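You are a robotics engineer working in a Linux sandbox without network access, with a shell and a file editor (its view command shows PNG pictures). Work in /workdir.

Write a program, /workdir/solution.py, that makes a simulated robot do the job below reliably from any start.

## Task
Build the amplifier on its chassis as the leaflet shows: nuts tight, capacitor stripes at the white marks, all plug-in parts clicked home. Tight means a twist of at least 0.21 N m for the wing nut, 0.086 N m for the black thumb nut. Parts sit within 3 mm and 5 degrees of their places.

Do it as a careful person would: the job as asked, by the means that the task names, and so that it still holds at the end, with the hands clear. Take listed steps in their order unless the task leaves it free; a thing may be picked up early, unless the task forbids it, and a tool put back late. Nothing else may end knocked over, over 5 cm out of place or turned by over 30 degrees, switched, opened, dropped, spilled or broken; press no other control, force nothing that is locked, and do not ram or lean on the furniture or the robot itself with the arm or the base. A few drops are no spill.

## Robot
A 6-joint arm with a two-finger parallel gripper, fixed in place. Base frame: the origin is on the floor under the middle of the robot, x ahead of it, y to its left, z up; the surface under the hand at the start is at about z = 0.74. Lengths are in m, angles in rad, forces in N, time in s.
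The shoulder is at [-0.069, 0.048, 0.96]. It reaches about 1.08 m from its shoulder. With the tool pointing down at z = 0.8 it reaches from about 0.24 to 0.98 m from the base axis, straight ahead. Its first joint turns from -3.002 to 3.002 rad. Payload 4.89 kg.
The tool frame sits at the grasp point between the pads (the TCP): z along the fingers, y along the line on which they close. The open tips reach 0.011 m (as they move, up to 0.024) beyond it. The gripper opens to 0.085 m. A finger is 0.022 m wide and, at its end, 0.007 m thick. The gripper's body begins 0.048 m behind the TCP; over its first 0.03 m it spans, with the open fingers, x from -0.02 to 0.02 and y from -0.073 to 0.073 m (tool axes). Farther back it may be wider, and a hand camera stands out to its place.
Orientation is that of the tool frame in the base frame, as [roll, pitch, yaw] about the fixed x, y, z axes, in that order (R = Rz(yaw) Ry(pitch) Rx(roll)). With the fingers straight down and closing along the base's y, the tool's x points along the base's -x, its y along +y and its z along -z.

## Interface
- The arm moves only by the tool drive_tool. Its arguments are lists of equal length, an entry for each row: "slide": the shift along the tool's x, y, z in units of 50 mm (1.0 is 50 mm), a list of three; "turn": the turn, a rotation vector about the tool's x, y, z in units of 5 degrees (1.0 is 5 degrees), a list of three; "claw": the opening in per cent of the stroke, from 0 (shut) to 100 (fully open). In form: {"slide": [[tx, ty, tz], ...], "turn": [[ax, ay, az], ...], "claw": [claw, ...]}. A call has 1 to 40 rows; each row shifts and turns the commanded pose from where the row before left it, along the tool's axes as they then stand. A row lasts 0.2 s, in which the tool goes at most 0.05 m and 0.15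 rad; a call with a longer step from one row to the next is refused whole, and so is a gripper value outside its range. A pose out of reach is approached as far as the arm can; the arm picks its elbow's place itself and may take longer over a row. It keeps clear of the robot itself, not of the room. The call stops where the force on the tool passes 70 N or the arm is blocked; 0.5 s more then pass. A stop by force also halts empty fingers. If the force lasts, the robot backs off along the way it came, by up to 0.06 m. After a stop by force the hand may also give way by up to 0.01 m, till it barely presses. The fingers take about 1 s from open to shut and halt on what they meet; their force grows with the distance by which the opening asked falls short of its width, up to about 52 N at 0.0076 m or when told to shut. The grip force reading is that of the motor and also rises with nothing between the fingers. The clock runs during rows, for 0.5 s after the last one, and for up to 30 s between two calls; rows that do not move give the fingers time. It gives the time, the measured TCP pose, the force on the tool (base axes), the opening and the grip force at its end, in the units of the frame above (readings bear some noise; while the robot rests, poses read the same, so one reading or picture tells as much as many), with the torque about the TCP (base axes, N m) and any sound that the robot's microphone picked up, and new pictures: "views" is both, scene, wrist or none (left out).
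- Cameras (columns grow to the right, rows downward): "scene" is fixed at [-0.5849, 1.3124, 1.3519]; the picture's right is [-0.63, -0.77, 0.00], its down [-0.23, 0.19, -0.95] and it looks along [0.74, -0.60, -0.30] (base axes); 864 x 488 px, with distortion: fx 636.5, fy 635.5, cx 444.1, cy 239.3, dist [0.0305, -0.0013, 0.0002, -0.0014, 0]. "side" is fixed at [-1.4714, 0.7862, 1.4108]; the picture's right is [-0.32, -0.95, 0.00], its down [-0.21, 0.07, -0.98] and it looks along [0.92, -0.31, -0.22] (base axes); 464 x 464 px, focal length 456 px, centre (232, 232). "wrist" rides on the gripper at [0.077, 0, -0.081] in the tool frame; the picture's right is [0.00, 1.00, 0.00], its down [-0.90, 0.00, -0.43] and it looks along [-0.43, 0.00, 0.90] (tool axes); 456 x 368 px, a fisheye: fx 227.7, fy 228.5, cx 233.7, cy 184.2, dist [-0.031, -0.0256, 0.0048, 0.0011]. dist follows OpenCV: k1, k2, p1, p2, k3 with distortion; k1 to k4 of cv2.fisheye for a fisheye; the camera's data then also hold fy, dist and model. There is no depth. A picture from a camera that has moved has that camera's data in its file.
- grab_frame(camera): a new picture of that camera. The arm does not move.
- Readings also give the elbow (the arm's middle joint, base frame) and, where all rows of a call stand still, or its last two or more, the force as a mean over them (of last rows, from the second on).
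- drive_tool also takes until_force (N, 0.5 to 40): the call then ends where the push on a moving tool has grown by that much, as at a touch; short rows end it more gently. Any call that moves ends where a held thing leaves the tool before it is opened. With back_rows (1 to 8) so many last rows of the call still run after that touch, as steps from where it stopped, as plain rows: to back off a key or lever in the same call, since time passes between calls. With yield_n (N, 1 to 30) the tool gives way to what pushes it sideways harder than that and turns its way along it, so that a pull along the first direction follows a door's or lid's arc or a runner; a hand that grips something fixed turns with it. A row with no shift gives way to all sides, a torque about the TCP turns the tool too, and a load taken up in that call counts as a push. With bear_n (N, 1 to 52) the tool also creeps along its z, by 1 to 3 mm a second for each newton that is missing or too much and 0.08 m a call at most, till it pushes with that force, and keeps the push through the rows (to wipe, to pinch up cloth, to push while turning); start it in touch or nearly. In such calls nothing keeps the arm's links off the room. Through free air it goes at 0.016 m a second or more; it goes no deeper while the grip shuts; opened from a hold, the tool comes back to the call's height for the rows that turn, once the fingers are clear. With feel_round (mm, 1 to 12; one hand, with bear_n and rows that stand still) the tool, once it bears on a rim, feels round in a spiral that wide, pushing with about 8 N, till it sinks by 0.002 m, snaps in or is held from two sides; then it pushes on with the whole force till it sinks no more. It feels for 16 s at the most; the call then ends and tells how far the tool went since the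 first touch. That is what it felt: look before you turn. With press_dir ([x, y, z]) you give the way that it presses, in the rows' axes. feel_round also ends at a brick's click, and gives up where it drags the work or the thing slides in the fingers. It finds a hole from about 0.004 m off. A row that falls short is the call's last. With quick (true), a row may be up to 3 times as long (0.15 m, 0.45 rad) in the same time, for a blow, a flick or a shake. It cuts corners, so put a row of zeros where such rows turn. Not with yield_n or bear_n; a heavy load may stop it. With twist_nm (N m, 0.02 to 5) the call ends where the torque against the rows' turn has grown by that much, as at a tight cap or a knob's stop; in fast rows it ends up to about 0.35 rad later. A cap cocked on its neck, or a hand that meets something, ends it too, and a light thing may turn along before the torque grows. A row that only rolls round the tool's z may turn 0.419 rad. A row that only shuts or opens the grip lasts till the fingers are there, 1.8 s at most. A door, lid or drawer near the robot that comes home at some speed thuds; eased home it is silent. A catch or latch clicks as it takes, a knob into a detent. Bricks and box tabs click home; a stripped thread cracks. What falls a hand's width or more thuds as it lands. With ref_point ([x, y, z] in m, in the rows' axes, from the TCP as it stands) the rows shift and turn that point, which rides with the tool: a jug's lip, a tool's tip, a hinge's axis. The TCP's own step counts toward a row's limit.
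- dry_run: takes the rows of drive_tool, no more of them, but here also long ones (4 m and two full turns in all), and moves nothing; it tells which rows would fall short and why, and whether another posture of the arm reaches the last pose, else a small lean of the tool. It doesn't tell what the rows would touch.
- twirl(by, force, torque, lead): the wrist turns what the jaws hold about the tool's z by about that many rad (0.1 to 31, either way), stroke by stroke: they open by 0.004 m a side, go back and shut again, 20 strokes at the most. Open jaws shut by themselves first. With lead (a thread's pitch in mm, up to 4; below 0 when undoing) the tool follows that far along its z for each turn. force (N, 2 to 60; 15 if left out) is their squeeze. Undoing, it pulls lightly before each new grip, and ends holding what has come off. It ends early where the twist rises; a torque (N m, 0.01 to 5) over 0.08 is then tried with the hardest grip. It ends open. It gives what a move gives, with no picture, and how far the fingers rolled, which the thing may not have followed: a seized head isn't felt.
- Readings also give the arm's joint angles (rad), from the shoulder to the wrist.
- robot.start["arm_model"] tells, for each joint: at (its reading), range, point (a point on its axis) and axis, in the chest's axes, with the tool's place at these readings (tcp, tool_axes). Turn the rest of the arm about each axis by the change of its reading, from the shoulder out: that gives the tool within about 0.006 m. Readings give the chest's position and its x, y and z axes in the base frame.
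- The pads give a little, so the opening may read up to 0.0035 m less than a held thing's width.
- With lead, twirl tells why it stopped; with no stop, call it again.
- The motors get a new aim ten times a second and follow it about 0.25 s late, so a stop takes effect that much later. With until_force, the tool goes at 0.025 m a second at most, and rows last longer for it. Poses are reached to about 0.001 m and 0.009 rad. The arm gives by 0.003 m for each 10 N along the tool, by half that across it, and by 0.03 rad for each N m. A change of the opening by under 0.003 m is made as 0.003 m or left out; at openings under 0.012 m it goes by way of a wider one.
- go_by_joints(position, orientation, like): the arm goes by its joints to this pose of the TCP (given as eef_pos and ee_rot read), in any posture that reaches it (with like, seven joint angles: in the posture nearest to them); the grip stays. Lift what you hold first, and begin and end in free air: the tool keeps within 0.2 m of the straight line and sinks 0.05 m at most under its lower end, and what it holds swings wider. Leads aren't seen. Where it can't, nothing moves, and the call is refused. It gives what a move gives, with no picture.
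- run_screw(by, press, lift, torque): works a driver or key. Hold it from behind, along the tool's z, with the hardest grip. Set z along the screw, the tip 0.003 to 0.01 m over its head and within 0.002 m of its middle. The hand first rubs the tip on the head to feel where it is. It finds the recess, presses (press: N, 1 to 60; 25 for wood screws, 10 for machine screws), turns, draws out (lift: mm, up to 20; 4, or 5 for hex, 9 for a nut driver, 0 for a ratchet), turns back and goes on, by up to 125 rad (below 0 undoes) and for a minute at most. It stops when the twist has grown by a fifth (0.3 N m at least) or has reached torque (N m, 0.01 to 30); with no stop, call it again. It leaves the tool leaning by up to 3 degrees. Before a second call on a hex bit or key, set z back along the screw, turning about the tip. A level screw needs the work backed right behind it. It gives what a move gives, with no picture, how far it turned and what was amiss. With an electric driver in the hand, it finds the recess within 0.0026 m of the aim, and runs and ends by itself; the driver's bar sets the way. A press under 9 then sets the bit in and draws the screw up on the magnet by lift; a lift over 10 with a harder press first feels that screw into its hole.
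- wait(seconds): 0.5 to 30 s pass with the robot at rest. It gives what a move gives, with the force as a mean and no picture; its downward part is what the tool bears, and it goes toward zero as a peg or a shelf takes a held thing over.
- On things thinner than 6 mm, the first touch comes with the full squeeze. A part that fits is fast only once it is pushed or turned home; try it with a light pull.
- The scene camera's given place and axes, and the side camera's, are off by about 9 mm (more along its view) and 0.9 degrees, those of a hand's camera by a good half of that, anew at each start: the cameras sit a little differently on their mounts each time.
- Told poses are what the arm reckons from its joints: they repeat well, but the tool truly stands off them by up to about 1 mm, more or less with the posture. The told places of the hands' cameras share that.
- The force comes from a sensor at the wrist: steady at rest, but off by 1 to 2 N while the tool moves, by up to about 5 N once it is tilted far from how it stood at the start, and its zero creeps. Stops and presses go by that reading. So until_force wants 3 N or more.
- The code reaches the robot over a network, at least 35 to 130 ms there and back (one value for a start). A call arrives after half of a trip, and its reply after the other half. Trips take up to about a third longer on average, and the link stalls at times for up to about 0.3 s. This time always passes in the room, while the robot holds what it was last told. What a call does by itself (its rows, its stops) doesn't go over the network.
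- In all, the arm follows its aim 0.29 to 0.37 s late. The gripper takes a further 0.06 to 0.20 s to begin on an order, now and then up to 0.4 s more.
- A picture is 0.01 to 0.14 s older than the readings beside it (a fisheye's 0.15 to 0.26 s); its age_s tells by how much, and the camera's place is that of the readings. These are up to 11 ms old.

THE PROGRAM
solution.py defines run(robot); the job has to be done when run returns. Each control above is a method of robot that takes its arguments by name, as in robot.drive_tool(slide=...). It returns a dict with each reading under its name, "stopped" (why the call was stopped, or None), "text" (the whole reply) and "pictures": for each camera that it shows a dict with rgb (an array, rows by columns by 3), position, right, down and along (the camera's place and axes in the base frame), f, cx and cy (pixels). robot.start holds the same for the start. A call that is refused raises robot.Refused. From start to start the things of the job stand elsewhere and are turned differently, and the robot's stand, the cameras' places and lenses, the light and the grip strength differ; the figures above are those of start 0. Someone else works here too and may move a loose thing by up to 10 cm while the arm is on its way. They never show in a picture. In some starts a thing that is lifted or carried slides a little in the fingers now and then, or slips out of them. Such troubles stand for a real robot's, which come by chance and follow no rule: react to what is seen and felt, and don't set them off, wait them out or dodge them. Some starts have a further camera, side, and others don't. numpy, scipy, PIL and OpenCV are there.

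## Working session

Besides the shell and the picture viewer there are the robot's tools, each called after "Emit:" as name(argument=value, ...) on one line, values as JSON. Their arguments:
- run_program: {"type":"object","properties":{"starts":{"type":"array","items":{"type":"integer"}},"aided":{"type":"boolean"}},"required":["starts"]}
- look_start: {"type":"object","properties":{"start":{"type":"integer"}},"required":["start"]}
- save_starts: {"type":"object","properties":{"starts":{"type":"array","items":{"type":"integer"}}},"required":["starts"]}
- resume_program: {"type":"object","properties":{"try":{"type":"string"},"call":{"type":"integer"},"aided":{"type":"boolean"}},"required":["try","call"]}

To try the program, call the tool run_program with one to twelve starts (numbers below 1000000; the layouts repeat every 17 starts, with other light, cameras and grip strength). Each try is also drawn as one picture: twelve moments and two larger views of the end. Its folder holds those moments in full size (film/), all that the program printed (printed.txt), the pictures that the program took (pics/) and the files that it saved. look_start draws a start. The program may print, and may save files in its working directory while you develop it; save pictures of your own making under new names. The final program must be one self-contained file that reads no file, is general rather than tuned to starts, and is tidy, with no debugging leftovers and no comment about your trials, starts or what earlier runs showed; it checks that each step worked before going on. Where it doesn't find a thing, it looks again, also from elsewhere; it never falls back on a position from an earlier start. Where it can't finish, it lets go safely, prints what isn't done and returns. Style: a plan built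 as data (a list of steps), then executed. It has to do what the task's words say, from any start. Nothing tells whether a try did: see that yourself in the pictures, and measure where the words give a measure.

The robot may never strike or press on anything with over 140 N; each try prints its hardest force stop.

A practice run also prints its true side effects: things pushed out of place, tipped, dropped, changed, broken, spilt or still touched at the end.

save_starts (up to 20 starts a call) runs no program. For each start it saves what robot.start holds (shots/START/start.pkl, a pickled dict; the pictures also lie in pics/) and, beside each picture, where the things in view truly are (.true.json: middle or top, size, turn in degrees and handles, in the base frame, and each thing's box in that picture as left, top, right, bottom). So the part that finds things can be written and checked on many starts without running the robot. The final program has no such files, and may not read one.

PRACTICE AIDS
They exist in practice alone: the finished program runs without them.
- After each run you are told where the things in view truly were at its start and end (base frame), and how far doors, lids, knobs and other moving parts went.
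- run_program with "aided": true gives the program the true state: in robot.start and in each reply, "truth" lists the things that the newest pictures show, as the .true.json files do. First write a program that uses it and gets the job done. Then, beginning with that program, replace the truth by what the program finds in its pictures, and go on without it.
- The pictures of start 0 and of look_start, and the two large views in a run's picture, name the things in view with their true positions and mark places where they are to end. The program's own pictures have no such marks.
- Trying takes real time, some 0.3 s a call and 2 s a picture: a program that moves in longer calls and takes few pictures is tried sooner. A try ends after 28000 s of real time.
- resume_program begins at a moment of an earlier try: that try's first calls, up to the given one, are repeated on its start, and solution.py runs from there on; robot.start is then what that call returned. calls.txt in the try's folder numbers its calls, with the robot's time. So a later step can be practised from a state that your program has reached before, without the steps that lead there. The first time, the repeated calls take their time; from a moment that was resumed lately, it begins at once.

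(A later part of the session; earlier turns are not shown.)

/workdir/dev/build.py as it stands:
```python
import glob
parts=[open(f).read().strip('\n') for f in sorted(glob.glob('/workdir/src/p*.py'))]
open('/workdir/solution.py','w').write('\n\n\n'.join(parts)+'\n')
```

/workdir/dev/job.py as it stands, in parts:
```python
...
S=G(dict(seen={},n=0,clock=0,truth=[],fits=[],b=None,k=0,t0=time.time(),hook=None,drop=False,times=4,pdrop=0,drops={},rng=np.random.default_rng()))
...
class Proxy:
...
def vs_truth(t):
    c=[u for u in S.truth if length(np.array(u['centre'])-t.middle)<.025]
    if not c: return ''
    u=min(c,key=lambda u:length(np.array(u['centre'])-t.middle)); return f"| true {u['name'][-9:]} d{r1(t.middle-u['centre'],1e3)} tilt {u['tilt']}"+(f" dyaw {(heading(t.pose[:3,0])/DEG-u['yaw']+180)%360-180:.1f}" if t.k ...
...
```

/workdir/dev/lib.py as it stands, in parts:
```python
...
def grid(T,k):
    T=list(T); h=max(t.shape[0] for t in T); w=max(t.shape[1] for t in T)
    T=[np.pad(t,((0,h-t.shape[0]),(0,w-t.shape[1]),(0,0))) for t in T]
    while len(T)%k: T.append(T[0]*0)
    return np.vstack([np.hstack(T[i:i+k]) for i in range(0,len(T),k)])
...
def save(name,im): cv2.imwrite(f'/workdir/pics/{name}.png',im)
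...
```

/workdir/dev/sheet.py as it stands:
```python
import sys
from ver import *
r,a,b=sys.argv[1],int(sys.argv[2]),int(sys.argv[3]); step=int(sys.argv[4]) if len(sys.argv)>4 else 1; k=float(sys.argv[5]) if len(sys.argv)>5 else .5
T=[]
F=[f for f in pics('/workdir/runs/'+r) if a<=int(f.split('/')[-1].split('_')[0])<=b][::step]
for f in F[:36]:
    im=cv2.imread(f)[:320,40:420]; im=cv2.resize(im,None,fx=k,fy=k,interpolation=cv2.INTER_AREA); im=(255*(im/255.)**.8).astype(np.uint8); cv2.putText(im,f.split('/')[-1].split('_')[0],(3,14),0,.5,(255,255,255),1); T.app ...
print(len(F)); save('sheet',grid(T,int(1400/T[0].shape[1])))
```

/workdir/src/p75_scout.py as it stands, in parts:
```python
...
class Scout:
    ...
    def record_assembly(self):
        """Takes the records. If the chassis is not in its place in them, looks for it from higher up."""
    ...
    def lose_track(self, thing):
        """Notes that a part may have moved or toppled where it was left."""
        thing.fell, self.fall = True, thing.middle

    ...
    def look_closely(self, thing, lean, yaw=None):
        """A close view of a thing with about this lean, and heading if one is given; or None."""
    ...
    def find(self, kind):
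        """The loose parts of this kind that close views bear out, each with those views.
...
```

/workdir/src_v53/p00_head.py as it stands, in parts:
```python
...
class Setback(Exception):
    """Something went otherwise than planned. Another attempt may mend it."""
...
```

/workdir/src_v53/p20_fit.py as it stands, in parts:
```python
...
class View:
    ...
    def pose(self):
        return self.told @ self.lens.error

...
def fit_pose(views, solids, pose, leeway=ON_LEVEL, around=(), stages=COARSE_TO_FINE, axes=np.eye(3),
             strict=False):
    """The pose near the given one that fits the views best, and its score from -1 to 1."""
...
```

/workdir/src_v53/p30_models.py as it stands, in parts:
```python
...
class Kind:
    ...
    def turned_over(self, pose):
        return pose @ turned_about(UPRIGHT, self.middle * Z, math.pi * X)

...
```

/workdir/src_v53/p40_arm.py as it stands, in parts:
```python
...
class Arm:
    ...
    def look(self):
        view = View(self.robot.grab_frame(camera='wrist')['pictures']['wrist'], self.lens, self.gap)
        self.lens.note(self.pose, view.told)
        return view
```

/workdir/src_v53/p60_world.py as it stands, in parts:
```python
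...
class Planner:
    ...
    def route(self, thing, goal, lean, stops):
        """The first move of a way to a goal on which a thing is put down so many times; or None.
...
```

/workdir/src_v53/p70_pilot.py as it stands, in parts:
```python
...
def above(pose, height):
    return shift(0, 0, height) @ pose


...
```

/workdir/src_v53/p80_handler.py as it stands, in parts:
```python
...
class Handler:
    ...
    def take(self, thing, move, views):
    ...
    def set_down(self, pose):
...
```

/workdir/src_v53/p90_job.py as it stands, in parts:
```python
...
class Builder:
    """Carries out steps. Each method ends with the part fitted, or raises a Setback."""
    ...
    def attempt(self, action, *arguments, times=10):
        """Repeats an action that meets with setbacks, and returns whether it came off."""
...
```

Emit:
run_program(starts=[151,139,145,143], aided=true)

```text
start 151: the program crashed; ended at 215 s after 93 calls; force stops 0; side effects: none; picture: runs/076_start151/film.png
truly, at the start (base frame, m): rubber pad middle [0.185, 0.609, 0.762], turned -41.0 degrees; ring transformer middle [0.261, 0.787, 0.755], turned 78.0 degrees; clamp disc middle [0.242, 0.673, 0.762], turned -41.0 degrees; green main board middle [0.862, 0.278, 0.753], turned 36.0 degrees; wing nut middle [0.413, 0.607, 0.746], turned 8.0 degrees; black thumb nut middle [0.13, 0.555, 0.748], turned -15.0 degrees; black thumb nut middle [0.157, 0.713, 0.748], turned -172.0 degrees; yellow fuse cover middle [0.686, 0.186, 0.749], turned -51.0 degrees; blue relay middle [0.059, 0.477, 0.746], turned 30.0 degrees; striped capacitor middle [0.38, 0.13, 0.752], turned 136.0 degrees; striped capacitor middle [0.588, 0.054, 0.752], turned 65.0 degrees; red amplifier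 card middle [0.597, 0.44, 0.747], turned -85.0 degrees; red amplifier card middle [0.723, 0.386, 0.747], turned -145.0 degrees; blue control board middle [0.535, 0.482, 0.755], turned 144.0 degrees; grey ribbed knob middle [0.5, 0.12, 0.748], turned 61.0 degrees; grey ribbed knob middle [0.612, 0.317, 0.748], turned -100.0 degrees
truly, at the end (base frame, m): rubber pad middle [0.185, 0.609, 0.762], turned -41.0 degrees; ring transformer middle [0.261, 0.787, 0.755], turned 78.0 degrees; clamp disc middle [0.242, 0.673, 0.762], turned -41.0 degrees; green main board middle [0.862, 0.278, 0.753], turned 36.0 degrees; wing nut middle [0.413, 0.607, 0.746], turned 8.0 degrees; black thumb nut middle [0.13, 0.555, 0.748], turned -15.0 degrees; black thumb nut middle [0.157, 0.713, 0.748], turned -172.0 degrees; white ceramic fuse middle [0.792, 0.089, 0.753], turned -19.0 degrees; white ceramic fuse middle [0.802, 0.119, 0.753], turned -19.0 degrees; yellow fuse cover middle [0.666, 0.142, 0.749], turned -36.0 degrees; blue relay middle [0.059, 0.477, 0.746], turned 30.0 degrees; striped capacitor middle [0.38, 0.13, 0.752], turned 136.0 degrees; striped capacitor middle [0.588, 0.054, 0.752], turned 65.0 degrees; red amplifier card middle [0.597, 0.44, 0.747], turned -85.0 degrees; red amplifier card middle [0.723, 0.386, 0.747], turned -145.0 degrees; blue control board middle [0.535, 0.482, 0.755], turned 144.0 degrees
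SEEN z 1.0
SEEN z -0.0
82 the arm stopped: stopped in row 4: the held thing left the tool; the commanded p
Traceback (most recent call last):
  File "solution.py", line 17, in run
    lib.by_hollow=lie; print('flip',b.attempt(fetch))
                                    ~~~~~~~~~^^^^^^^
  File "/workdir/src/p90_job.py", line 198, in attempt
    action(*arguments)
    ~~~~~~^^^^^^^^^^^^
  File "solution.py", line 11, in fetch
    b.handler.fetch(COVER,goal,.02); b.arm.look(); b.handler.set_down(b.handler.move.source)
    ~~~~~~~~~~~~~~~^^^^^^^^^^^^^^^^
  File "/workdir/src/p80_handler.py", line 57, in fetch
    thing, views, move, stops = self.choose(kind, goal, lean)
                                ~~~~~~~~~~~^^^^^^^^^^^^^^^^^^
  File "/workdir/src/p80_handler.py", line 43, in choose
    for thing, views in self.scout.find(kind):
                        ~~~~~~~~~~~~~~~^^^^^^
  File "/workdir/src/p75_scout.py", line 392, in find
    for thing in self.candidates(kind) if self.fall is None else self.fallen_candidates(kind):
                 ^^^^^^^^^^^^^^^^^^^^^^^^^^^^^^^^^^^^^^^^^^^^^^^^^^^^^^^^^^^^^^^^^^^^^^^^^^^^
  File "/workdir/src/p75_scout.py", line 374, in fallen_candidates
    for views in self.searches():
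                 ~~~~~~~~~~~~~^^
  File "/workdir/src/p75_scout.py", line 344, in searches
    yield self.revisit(nearest[:3] + self.records)
          ~~~~~~~~~~~~^^^^^^^^^^^^^^^^^^^^^^^^^^^^
  File "/workdir/dev/job.py", line 38, in <lambda>
    old=getattr(cls,name); setattr(cls,name,lambda s,*a,**k:f(old,s,*a,**k))
                                                            ~^^^^^^^^^^^^^^
  File "/workdir/dev/job.py", line 67, in _
    V=old(s,e); log('  FALL at',inch(s,s.fall),'truly',[(inch(s,np.array(u['centre'])),u['tilt']) for u in S.seen.values() if TRUE.get(u['name']) is PLAN[S.left].kind])
                                                                                                                                                          ^^^^^^
AttributeError: type object 'o' has no attribute 'left'

start 139: the program ran to its end; ended at 485 s after 209 calls; force stops 0; side effects: none; picture: runs/076_start139/film.png
truly, at the start (base frame, m): rubber pad middle [0.489, 0.307, 0.762], turned -111.0 degrees; ring transformer middle [0.647, 0.182, 0.755], turned -93.0 degrees; clamp disc middle [0.57, 0.276, 0.762], turned -111.0 degrees; green main board middle [0.736, -0.478, 0.753], turned 89.0 degrees; wing nut middle [0.484, 0.179, 0.746], turned 107.0 degrees; black thumb nut middle [0.315, 0.367, 0.748], turned -108.0 degrees; black thumb nut middle [0.392, 0.389, 0.748], turned 93.0 degrees; white ceramic fuse middle [0.346, -0.523, 0.753], turned -51.0 degrees; white ceramic fuse middle [0.371, -0.503, 0.753], turned -51.0 degrees; yellow fuse cover middle [0.616, -0.277, 0.749], turned 13.0 degrees; blue relay middle [0.356, 0.182, 0.746], turned 15.0 degrees; striped capacitor middle [0.424, -0.391, 0.752], turned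 122.0 degrees; striped capacitor middle [0.717, -0.24, 0.752], turned 43.0 degrees; red amplifier card middle [0.4, -0.124, 0.747], turned -25.0 degrees; red amplifier card middle [0.384, -0.205, 0.747], turned -110.0 degrees; blue control board middle [0.565, -0.468, 0.755], turned -77.0 degrees
truly, at the end (base frame, m): rubber pad middle [0.489, 0.307, 0.762], turned -111.0 degrees; ring transformer middle [0.647, 0.182, 0.755], turned -93.0 degrees; clamp disc middle [0.57, 0.276, 0.762], turned -111.0 degrees; green main board middle [0.736, -0.478, 0.753], turned 89.0 degrees; wing nut middle [0.484, 0.179, 0.746], turned 107.0 degrees; black thumb nut middle [0.315, 0.367, 0.748], turned -108.0 degrees; black thumb nut middle [0.392, 0.389, 0.748], turned 93.0 degrees; yellow fuse cover middle [0.615, -0.301, 0.749], turned 90.0 degrees; blue relay middle [0.356, 0.182, 0.746], turned 15.0 degrees; striped capacitor middle [0.424, -0.391, 0.752], turned 122.0 degrees; striped capacitor middle [0.717, -0.24, 0.752], turned 43.0 degrees; red amplifier card middle [0.4, -0.124, 0.747], turned -25.0 degrees; red amplifier card middle [0.384, -0.205, 0.747], turned -110.0 degrees; blue control board middle [0.565, -0.468, 0.755], turned -77.0 degrees; grey ribbed knob middle [0.532, -0.396, 0.748], turned 143.0 degrees; orange ribbed knob middle [0.251, -0.234, 0.748], turned 175.0 degrees
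SEEN z 1.0
SEEN z 0.0
SEEN z -1.0
flip True
SEEN z -1.0
SEEN z -0.01
SEEN z 1.0
right True

start 145: the program ran to its end; ended at 479 s after 204 calls; force stops 0; side effects: none; picture: runs/076_start145/film.png
truly, at the start (base frame, m): rubber pad middle [0.267, 0.622, 0.762], turned -41.0 degrees; ring transformer middle [0.368, 0.606, 0.755], turned -39.0 degrees; clamp disc middle [0.323, 0.688, 0.762], turned -41.0 degrees; green main board middle [0.858, 0.402, 0.753], turned 60.0 degrees; wing nut middle [0.424, 0.708, 0.746], turned 61.0 degrees; black thumb nut middle [0.167, 0.438, 0.748], turned -31.0 degrees; black thumb nut middle [0.235, 0.739, 0.748], turned -93.0 degrees; yellow fuse cover middle [0.475, 0.105, 0.749], turned 75.0 degrees; blue relay middle [0.127, 0.511, 0.746], turned -4.0 degrees; striped capacitor middle [0.768, 0.085, 0.752], turned 55.0 degrees; striped capacitor middle [0.754, 0.267, 0.752], turned -124.0 degrees; red amplifier card middle [0.963, 0.263, 0.747], turned -57.0 degrees; red amplifier card middle [0.528, 0.206, 0.747], turned 63.0 degrees; blue control board middle [0.437, 0.26, 0.755], turned -161.0 degrees; grey ribbed knob middle [0.725, 0.127, 0.748], turned -52.0 degrees; grey ribbed knob middle [0.819, -0.004, 0.748], turned 176.0 degrees
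truly, at the end (base frame, m): rubber pad middle [0.267, 0.622, 0.762], turned -41.0 degrees; ring transformer middle [0.368, 0.606, 0.755], turned -39.0 degrees; clamp disc middle [0.323, 0.688, 0.762], turned -41.0 degrees; green main board middle [0.858, 0.402, 0.753], turned 60.0 degrees; wing nut middle [0.424, 0.708, 0.746], turned 61.0 degrees; black thumb nut middle [0.167, 0.438, 0.748], turned -31.0 degrees; black thumb nut middle [0.235, 0.739, 0.748], turned -93.0 degrees; yellow fuse cover middle [0.371, 0.356, 0.749], turned 120.0 degrees; blue relay middle [0.127, 0.511, 0.746], turned -4.0 degrees; striped capacitor middle [0.768, 0.085, 0.752], turned 55.0 degrees; striped capacitor middle [0.754, 0.267, 0.752], turned -124.0 degrees; red amplifier card middle [0.963, 0.263, 0.747], turned -57.0 degrees; red amplifier card middle [0.528, 0.206, 0.747], turned 63.0 degrees; blue control board middle [0.437, 0.26, 0.755], turned -161.0 degrees; grey ribbed knob middle [0.725, 0.127, 0.748], turned -52.0 degrees; grey ribbed knob middle [0.819, -0.004, 0.748], turned 176.0 degrees
SEEN z 1.0
SEEN z -0.0
SEEN z -1.0
flip True
SEEN z -1.0
SEEN z -0.0
SEEN z 1.0
right True

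start 143: the program ran to its end; ended at 461 s after 204 calls; force stops 0; side effects: none; picture: runs/076_start143/film.png
truly, at the start (base frame, m): rubber pad middle [0.198, 0.728, 0.762], turned -49.0 degrees; ring transformer middle [0.23, 0.638, 0.755], turned 131.0 degrees; clamp disc middle [0.263, 0.784, 0.762], turned -49.0 degrees; green main board middle [0.832, 0.457, 0.753], turned -106.0 degrees; wing nut middle [0.372, 0.769, 0.746], turned -34.0 degrees; black thumb nut middle [0.126, 0.504, 0.748], turned -163.0 degrees; black thumb nut middle [0.101, 0.739, 0.748], turned 63.0 degrees; yellow fuse cover middle [0.894, 0.154, 0.749], turned 165.0 degrees; blue relay middle [0.319, 0.728, 0.746], turned -157.0 degrees; striped capacitor middle [0.746, 0.212, 0.752], turned 111.0 degrees; striped capacitor middle [0.69, 0.296, 0.752], turned 28.0 degrees; red amplifier card middle [0.444, 0.344, 0.747], turned -153.0 degrees; red amplifier card middle [0.378, 0.393, 0.747], turned -62.0 degrees; blue control board middle [0.497, 0.167, 0.755], turned -170.0 degrees; grey ribbed knob middle [0.399, 0.252, 0.748], turned 157.0 degrees; grey ribbed knob middle [0.64, 0.415, 0.748], turned -166.0 degrees
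truly, at the end (base frame, m): rubber pad middle [0.198, 0.728, 0.762], turned -49.0 degrees; ring transformer middle [0.23, 0.638, 0.755], turned 131.0 degrees; clamp disc middle [0.263, 0.784, 0.762], turned -49.0 degrees; green main board middle [0.832, 0.457, 0.753], turned -106.0 degrees; wing nut middle [0.372, 0.769, 0.746], turned -34.0 degrees; black thumb nut middle [0.126, 0.504, 0.748], turned -163.0 degrees; black thumb nut middle [0.101, 0.739, 0.748], turned 63.0 degrees; white ceramic fuse middle [0.679, 0.062, 0.753], turned -35.0 degrees; white ceramic fuse middle [0.698, 0.089, 0.753], turned -35.0 degrees; yellow fuse cover middle [0.637, 0.177, 0.749], turned -150.0 degrees; blue relay middle [0.319, 0.728, 0.746], turned -157.0 degrees; striped capacitor middle [0.746, 0.212, 0.752], turned 111.0 degrees; striped capacitor middle [0.69, 0.296, 0.752], turned 28.0 degrees; red amplifier card middle [0.444, 0.344, 0.747], turned -153.0 degrees; red amplifier card middle [0.378, 0.393, 0.747], turned -62.0 degrees; blue control board middle [0.497, 0.167, 0.755], turned -170.0 degrees
SEEN z 1.0
SEEN z -0.0
SEEN z -1.0
flip True
SEEN z -1.0
SEEN z -0.0
SEEN z 1.0
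right True
```

```bash
cd /workdir; cd dev && python sheet.py 076_start145 48 220 1 .45; cd .. && cat > solution.py <<'E'
import sys; sys.path.insert(0,'/workdir/dev')
import job; from job import *
import lib
def run(robot):
    S.b=b=Builder(Proxy(robot),PLAN); b.attempt(b.scout.take_stock,times=2)
    b.scout.record_assembly()
    goal=above(b.scout.chassis.pose@PLAN[4].seat@PLAN[10].seat,.02)
    for left,kind in ((18,ORANGE_KNOB),(17,GREY_KNOB)):
        S.left=left
        def flip():
            b.scout.fall=None
            t,views=next(b.scout.find(kind))
            t.pose=kind.turned_over(t.pose)
            for stops in (2,1):
                move=b.planner.route(t,goal,.02,stops)
                if move is None: raise Setback('no route')
                b.handler.take(t,move,views); b.handler.set_down(move.goal)
                views=[b.scout.look_closely(t,0)]; t.pose,_=fit_pose(views,kind.solids,t.pose,ON_LEVEL,(),WIDE_TO_FINE)
            b.scout.lose_track(t)
        def fetch():
            b.handler.fetch(kind,goal,.02); b.arm.look(); t=b.pilot.held; b.handler.set_down(b.handler.move.source); b.scout.look_closely(t,0); print(vs_truth(t)); t.fell=False
        print(kind.name,'flip',b.attempt(flip,times=1),S.n); print('right',b.attempt(fetch,times=3),S.n)
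E
```

```text
27
```

View /workdir/pics/sheet.png

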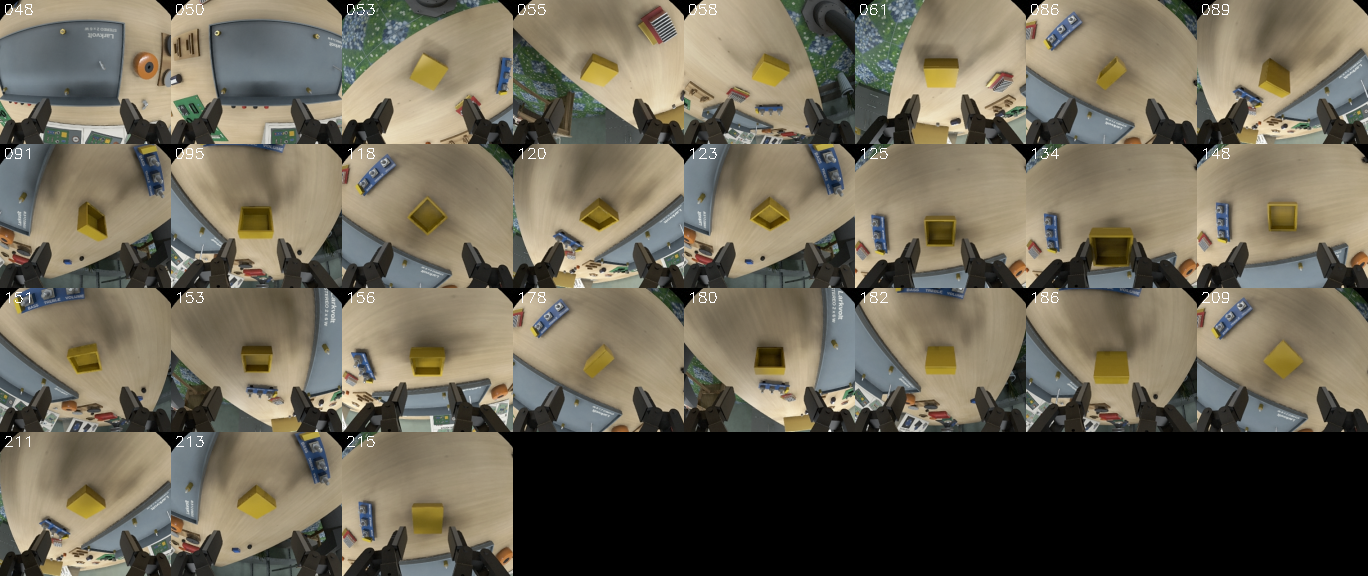

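Emit:
run_program(starts=[140,146,145,143], aided=true)

```text
start 140: the program ran to its end; ended at 553 s after 220 calls; force stops 0; side effects: none; picture: runs/077_start140/film.png
truly, at the start (base frame, m): rubber pad middle [0.274, 0.678, 0.762], turned -25.0 degrees; ring transformer middle [0.203, 0.608, 0.755], turned 113.0 degrees; clamp disc middle [0.31, 0.756, 0.762], turned -25.0 degrees; green main board middle [0.956, 0.499, 0.753], turned 10.0 degrees; wing nut middle [0.284, 0.834, 0.746], turned 4.0 degrees; black thumb nut middle [0.096, 0.652, 0.748], turned -140.0 degrees; black thumb nut middle [0.144, 0.723, 0.748], turned 135.0 degrees; yellow fuse cover middle [0.888, 0.202, 0.749], turned -19.0 degrees; blue relay middle [0.32, 0.623, 0.746], turned -147.0 degrees; striped capacitor middle [0.816, 0.33, 0.76], turned 8.0 degrees; striped capacitor middle [0.767, 0.293, 0.76], turned -80.0 degrees; red amplifier card middle [0.384, 0.494, 0.747], turned 174.0 degrees; red amplifier card middle [0.701, 0.317, 0.75], turned 42.0 degrees; blue control board middle [0.741, 0.391, 0.755], turned -35.0 degrees; grey ribbed knob middle [0.431, 0.219, 0.748], turned 91.0 degrees; grey ribbed knob middle [0.551, 0.252, 0.748], turned -53.0 degrees
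truly, at the end (base frame, m): rubber pad middle [0.274, 0.678, 0.762], turned -25.0 degrees; ring transformer middle [0.203, 0.608, 0.755], turned 113.0 degrees; clamp disc middle [0.31, 0.756, 0.762], turned -25.0 degrees; green main board middle [0.956, 0.499, 0.753], turned 10.0 degrees; wing nut middle [0.284, 0.834, 0.746], turned 4.0 degrees; black thumb nut middle [0.096, 0.652, 0.748], turned -140.0 degrees; black thumb nut middle [0.144, 0.723, 0.748], turned 135.0 degrees; white ceramic fuse middle [0.774, 0.201, 0.753], turned -21.0 degrees; yellow fuse cover middle [0.888, 0.202, 0.749], turned -19.0 degrees; blue relay middle [0.32, 0.623, 0.746], turned -147.0 degrees; striped capacitor middle [0.816, 0.33, 0.76], turned 8.0 degrees; striped capacitor middle [0.767, 0.293, 0.76], turned -80.0 degrees; red amplifier card middle [0.384, 0.494, 0.747], turned 174.0 degrees; red amplifier card middle [0.701, 0.317, 0.75], turned 42.0 degrees; blue control board middle [0.741, 0.391, 0.755], turned -35.0 degrees; grey ribbed knob middle [0.46, 0.363, 0.748], turned 97.0 degrees
47 the orange knob does not lie as it did.
orange knob flip False 48

right True 86
grey knob flip True 133
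| true bbed knob d[-1.1, -0.2, -0.3] tilt 0
right True 220

start 146: the program ran to its end; ended at 718 s after 320 calls; force stops 0; side effects: none; picture: runs/077_start146/film.png
truly, at the start (base frame, m): rubber pad middle [0.111, 0.675, 0.762], turned -41.0 degrees; ring transformer middle [0.252, 0.64, 0.755], turned -37.0 degrees; clamp disc middle [0.168, 0.739, 0.762], turned -41.0 degrees; green main board middle [0.836, 0.477, 0.753], turned -37.0 degrees; wing nut middle [0.449, 0.685, 0.746], turned -109.0 degrees; black thumb nut middle [0.229, 0.507, 0.748], turned -153.0 degrees; black thumb nut middle [-0.009, 0.621, 0.748], turned 144.0 degrees; yellow fuse cover middle [0.804, 0.228, 0.749], turned -153.0 degrees; blue relay middle [0.131, 0.87, 0.746], turned -165.0 degrees; striped capacitor middle [0.713, 0.182, 0.752], turned 77.0 degrees; striped capacitor middle [0.651, 0.435, 0.752], turned 32.0 degrees; red amplifier card middle [0.503, 0.201, 0.747], turned -33.0 degrees; red amplifier card middle [0.463, 0.253, 0.747], turned 83.0 degrees; blue control board middle [0.616, 0.362, 0.755], turned 92.0 degrees; grey ribbed knob middle [0.688, 0.132, 0.748], turned -33.0 degrees; grey ribbed knob middle [0.85, 0.187, 0.748], turned -128.0 degrees
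truly, at the end (base frame, m): rubber pad middle [0.111, 0.675, 0.762], turned -41.0 degrees; ring transformer middle [0.252, 0.64, 0.755], turned -37.0 degrees; clamp disc middle [0.168, 0.739, 0.762], turned -41.0 degrees; green main board middle [0.836, 0.477, 0.753], turned -37.0 degrees; wing nut middle [0.449, 0.685, 0.746], turned -109.0 degrees; black thumb nut middle [0.229, 0.507, 0.748], turned -153.0 degrees; black thumb nut middle [-0.009, 0.621, 0.748], turned 144.0 degrees; white ceramic fuse middle [0.739, 0.264, 0.753], turned -38.0 degrees; white ceramic fuse middle [0.759, 0.289, 0.753], turned -38.0 degrees; yellow fuse cover middle [0.804, 0.228, 0.749], turned -153.0 degrees; blue relay middle [0.131, 0.87, 0.746], turned -165.0 degrees; striped capacitor middle [0.713, 0.182, 0.752], turned 77.0 degrees; striped capacitor middle [0.651, 0.435, 0.752], turned 32.0 degrees; red amplifier card middle [0.503, 0.201, 0.747], turned -33.0 degrees; red amplifier card middle [0.463, 0.253, 0.747], turned 83.0 degrees; blue control board middle [0.616, 0.362, 0.755], turned 92.0 degrees
orange knob flip True 92

right True 180
grey knob flip True 232

right True 320

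start 145: the program ran to its end; ended at 736 s after 315 calls; force stops 0; side effects: none; picture: runs/077_start145/film.png
truly, at the start (base frame, m): rubber pad middle [0.267, 0.622, 0.762], turned -41.0 degrees; ring transformer middle [0.368, 0.606, 0.755], turned -39.0 degrees; clamp disc middle [0.323, 0.688, 0.762], turned -41.0 degrees; green main board middle [0.858, 0.402, 0.753], turned 60.0 degrees; wing nut middle [0.424, 0.708, 0.746], turned 61.0 degrees; black thumb nut middle [0.167, 0.438, 0.748], turned -31.0 degrees; black thumb nut middle [0.235, 0.739, 0.748], turned -93.0 degrees; yellow fuse cover middle [0.475, 0.105, 0.749], turned 75.0 degrees; blue relay middle [0.127, 0.511, 0.746], turned -4.0 degrees; striped capacitor middle [0.768, 0.085, 0.752], turned 55.0 degrees; striped capacitor middle [0.754, 0.267, 0.752], turned -124.0 degrees; red amplifier card middle [0.963, 0.263, 0.747], turned -57.0 degrees; red amplifier card middle [0.528, 0.206, 0.747], turned 63.0 degrees; blue control board middle [0.437, 0.26, 0.755], turned -161.0 degrees; grey ribbed knob middle [0.725, 0.127, 0.748], turned -52.0 degrees; grey ribbed knob middle [0.819, -0.004, 0.748], turned 176.0 degrees
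truly, at the end (base frame, m): rubber pad middle [0.267, 0.622, 0.762], turned -41.0 degrees; ring transformer middle [0.368, 0.606, 0.755], turned -39.0 degrees; clamp disc middle [0.323, 0.688, 0.762], turned -41.0 degrees; green main board middle [0.858, 0.402, 0.753], turned 60.0 degrees; wing nut middle [0.424, 0.708, 0.746], turned 61.0 degrees; black thumb nut middle [0.167, 0.438, 0.748], turned -31.0 degrees; black thumb nut middle [0.235, 0.739, 0.748], turned -93.0 degrees; white ceramic fuse middle [0.912, 0.159, 0.753], turned -78.0 degrees; white ceramic fuse middle [0.943, 0.165, 0.753], turned -78.0 degrees; yellow fuse cover middle [0.475, 0.105, 0.749], turned 75.0 degrees; blue relay middle [0.127, 0.511, 0.746], turned -4.0 degrees; striped capacitor middle [0.768, 0.085, 0.752], turned 55.0 degrees; striped capacitor middle [0.754, 0.267, 0.752], turned -124.0 degrees; red amplifier card middle [0.963, 0.263, 0.747], turned -57.0 degrees; red amplifier card middle [0.528, 0.206, 0.747], turned 63.0 degrees; blue control board middle [0.437, 0.26, 0.755], turned -161.0 degrees
orange knob flip True 92
| true bbed knob d[0.2, 0.3, 0.2] tilt 0
right True 177
grey knob flip True 229

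right True 315

start 143: the program ran to its end; ended at 617 s after 259 calls; force stops 0; side effects: none; picture: runs/077_start143/film.png
truly, at the start (base frame, m): rubber pad middle [0.198, 0.728, 0.762], turned -49.0 degrees; ring transformer middle [0.23, 0.638, 0.755], turned 131.0 degrees; clamp disc middle [0.263, 0.784, 0.762], turned -49.0 degrees; green main board middle [0.832, 0.457, 0.753], turned -106.0 degrees; wing nut middle [0.372, 0.769, 0.746], turned -34.0 degrees; black thumb nut middle [0.126, 0.504, 0.748], turned -163.0 degrees; black thumb nut middle [0.101, 0.739, 0.748], turned 63.0 degrees; yellow fuse cover middle [0.894, 0.154, 0.749], turned 165.0 degrees; blue relay middle [0.319, 0.728, 0.746], turned -157.0 degrees; striped capacitor middle [0.746, 0.212, 0.752], turned 111.0 degrees; striped capacitor middle [0.69, 0.296, 0.752], turned 28.0 degrees; red amplifier card middle [0.444, 0.344, 0.747], turned -153.0 degrees; red amplifier card middle [0.378, 0.393, 0.747], turned -62.0 degrees; blue control board middle [0.497, 0.167, 0.755], turned -170.0 degrees; grey ribbed knob middle [0.399, 0.252, 0.748], turned 157.0 degrees; grey ribbed knob middle [0.64, 0.415, 0.748], turned -166.0 degrees
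truly, at the end (base frame, m): rubber pad middle [0.198, 0.728, 0.762], turned -49.0 degrees; ring transformer middle [0.23, 0.638, 0.755], turned 131.0 degrees; clamp disc middle [0.263, 0.784, 0.762], turned -49.0 degrees; green main board middle [0.832, 0.457, 0.753], turned -106.0 degrees; wing nut middle [0.372, 0.769, 0.746], turned -34.0 degrees; black thumb nut middle [0.126, 0.504, 0.748], turned -163.0 degrees; black thumb nut middle [0.101, 0.739, 0.748], turned 63.0 degrees; yellow fuse cover middle [0.894, 0.154, 0.749], turned 165.0 degrees; blue relay middle [0.319, 0.728, 0.746], turned -157.0 degrees; striped capacitor middle [0.746, 0.212, 0.752], turned 111.0 degrees; striped capacitor middle [0.69, 0.296, 0.752], turned 28.0 degrees; red amplifier card middle [0.444, 0.344, 0.747], turned -153.0 degrees; red amplifier card middle [0.378, 0.393, 0.747], turned -62.0 degrees; blue control board middle [0.497, 0.167, 0.755], turned -170.0 degrees; grey ribbed knob middle [0.293, 0.461, 0.748], turned -143.0 degrees; grey ribbed knob middle [0.64, 0.415, 0.748], turned -166.0 degrees
55 the arm stopped: stopped in row 30: the held thing left the tool; the commanded 
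orange knob flip False 56

right True 125
grey knob flip True 175
| true bbed knob d[0.3, -0.0, 0.0] tilt 0
right True 259
```

```bash
cd /workdir && for s in 140 146 145 143; do echo $s; grep examine runs/077_start$s/log.txt | sed 's/examine//; s/ knob//g; s/ at \[[^]]*\]//; s/moved \[[^]]*\]//' | cut -c1-120; done; cd dev; python - <<'E'
from lib import *
import glob
T=[]
for s in (140,146,145,143):
    for f in sorted(glob.glob(f'/workdir/runs/077_start{s}/o*_ex*.jpg')):
        im=cv2.imread(f); im=cv2.resize(im,None,fx=.25,fy=.25,interpolation=cv2.INTER_AREA); cv2.putText(im,f'{s} '+f.split('/')[-1][1:5],(2,70),0,.4,(0,0,255),1); T.append(im)
save('kn',grid(T,6))
E
```

```text
140
45   orange->orange merit 0.66  z [0.0, 0.0, 1.0]  
54   orange->orange merit -0.92  z [-0.0, -0.0, -1.0] DOUBT 
60   orange->orange merit 1.49  z [-0.0, 0.0, 1.0]  
92   grey->grey merit 1.38  z [0.0, 0.0, 1.0]  | true bbed d[-0.6, -0.7, -0.3] tilt 0
139   grey->grey merit 1.14  z [-0.0, -0.0, -1.0]  
166   grey->grey merit 1.16  z [1.0, 0.0, 0.0]  
195   grey->grey merit 1.25  z [0.0, 0.0, 1.0]  
146
45   orange->orange merit 1.43  z [0.0, 0.0, 1.0]  
98   orange->orange merit 1.48  z [-0.0, -0.0, -1.0]  
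127   orange->orange merit 1.33  z [1.0, -0.0, -0.0]  
154   orange->orange merit 1.40  z [-0.0, -0.0, 1.0]  
186   grey->grey merit 1.15  z [0.0, -0.0, 1.0]  
238   grey->grey merit 1.08  z [0.0, -0.0, -1.0]  
267   grey->grey merit 1.15  z [1.0, 0.0, 0.0]  
295   grey->grey merit 1.23  z [0.0, -0.0, 1.0]  
145
45   orange->orange merit 1.52  z [0.0, 0.0, 1.0]  
98   orange->orange merit 1.38  z [-0.0, 0.0, -1.0]  
125   orange->orange merit 1.28  z [1.0, 0.0, 0.0]  
152   orange->orange merit 1.47  z [0.0, 0.0, 1.0]  
183   grey->grey merit 1.26  z [0.0, 0.0, 1.0]  
235   grey->grey merit 1.06  z [-0.0, -0.0, -1.0]  | true bbed d[-0.3, 0.2, 0.9] tilt 180
263   grey->grey merit 1.10  z [1.0, 0.0, 0.0]  
290   grey->grey merit 1.28  z [0.0, -0.0, 1.0]  | true bbed d[-0.4, -0.5, 0.2] tilt 0
143
45   orange->orange merit 1.40  z [0.0, 0.0, 1.0]  
72   orange->orange merit 1.27  z [1.0, -0.0, 0.1]  
100   orange->orange merit 1.45  z [0.0, -0.0, 1.0]  
131   grey->grey merit 1.24  z [0.0, 0.0, 1.0]  | true bbed d[-0.1, 0.3, 0.2] tilt 0
181   grey->grey merit 1.11  z [0.0, -0.0, -1.0]  
208   grey->grey merit 1.09  z [1.0, 0.0, 0.0]  | true bbed d[-0.1, 0.6, 1.8] tilt 90
235   grey->grey merit 1.18  z [0.0, 0.0, 1.0]  | true bbed d[-0.1, 0.8, 0.2] tilt 0
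```

View /workdir/pics/kn.png

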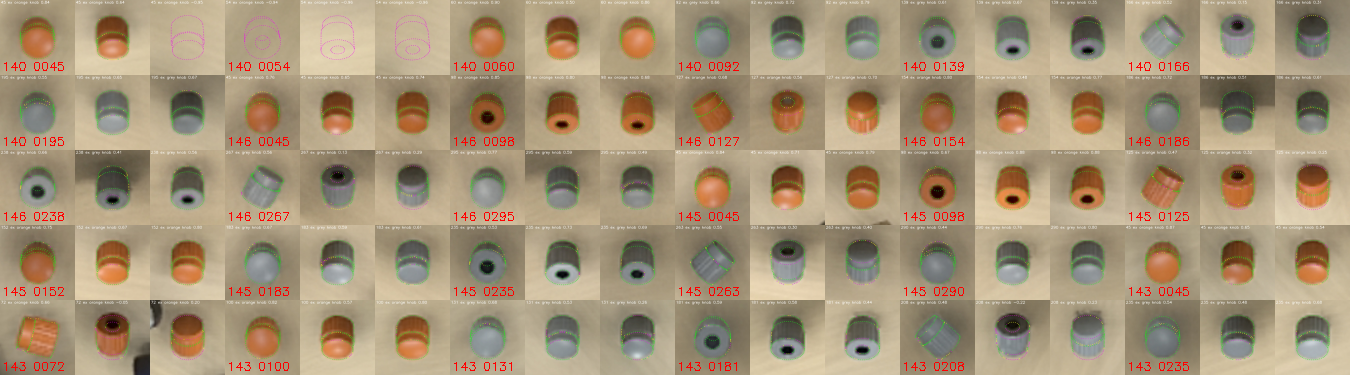

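```bash
cd /workdir && python dev/build.py && rm -rf src_v54 && cp -r src src_v54 && cp solution.py keep/solution_v54.bak && awk 'length>110' solution.py; python -m py_compile solution.py && echo ok; python -m pyflakes solution.py 2>&1 | head; grep -n -i "open(\|truth\|pickle\|imwrite\|trial\|debug\|todo\|start [0-9]\|sleep" solution.py; grep -n "print(" solution.py; sed -n 1,30p solution.py; diff keep/solution_v53.bak solution.py; df -h /workdir | tail -1
```

```text
ok
python3.13: No module named pyflakes
520:    def predict(trial):
521:        return [e.predicted(pose) for e, pose in zip(edge_sets, poses_for(trial))]
559:    def poses_for(trial):
560:        return [inverse(view.pose) @ moved(pose, trial, pivot, axes) for view in views]
572:    def poses_for(trial):
573:        placed, error = moved(pose, trial[6:], place_of(pose)), lens.error @ nudge(trial[:6])
1627:    def way_into_open(self, thing):
2347:        self.shove(self.planner.way_into_open(part), 0.02, 8)
2575:                    print(f'Setback: {setback}.')
2578:            print(f'Giving up: {impasse}.')
2586:                print(f'Setback while clearing up: {setback}.')
2630:            print(f'Done: {left.pop(0).name}.')
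2632:    print('Not done: ' + ', '.join(step.name for step in left) + '.' if left else 'The amplifier is built.')
"""Builds the stereo amplifier on its chassis, in the order of its leaflet.

Every part has a small solid model. The models are fitted to the hand camera's pictures to find
the parts, and they serve to plan grips and ways that are free. The job is the list PLAN.
"""
import itertools
import math
from dataclasses import dataclass

import cv2
import numpy as np
from scipy.spatial.transform import Rotation

MM = 0.001
DEG = math.pi / 180
X, Y, Z = np.eye(3)
BENCH_HEIGHT = 0.74
HIGH = 1.06


class Setback(Exception):
    """Something went otherwise than planned. Another attempt may mend it."""


class Impasse(Exception):
    """Something went wrong that another attempt would only make worse."""


# ---------------------------------------------------------------- poses (4 x 4 matrices)

1112a1113,1126
> def by_hollow(views, pose):
>     """A fuse cover's pose, perhaps turned over: on its open side, a rim stands out from the inside."""
>     rings = np.array([Solid.drawn_out(outline((side, side)).rim(side * MM / 10.5)[0], [2 * COVER.middle[2]])
>                       for side in (41, 34)])
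> 
>     def contrast(end):
>         points = carry(end, rings)
>         lights = [np.log(view.sample(view.pixels(points)).mean(2) + 5) for view in views
>                   if unit(view.eye - points[0, 0]) @ end[:3, 2] > 0.25]
>         return np.mean([np.abs(rim - inside) for rim, inside in lights]) if lights else 0.2
> 
>     return min(pose, COVER.turned_over(pose), key=contrast)
> 
> 
2027c2041
<         if abs(thing.pose[2, 2]) < 0.5 and kind.cylinder and (kind is CAPACITOR or thing.fell):
---
>         if abs(thing.pose[2, 2]) < 0.5 and (kind in (CAPACITOR, COVER) or kind.cylinder and thing.fell):
2035a2050,2051
>         if thing.kind is COVER:
>             thing.pose = by_hollow(views, thing.pose)
/dev/vda        252G   20G   62G  25% /
```

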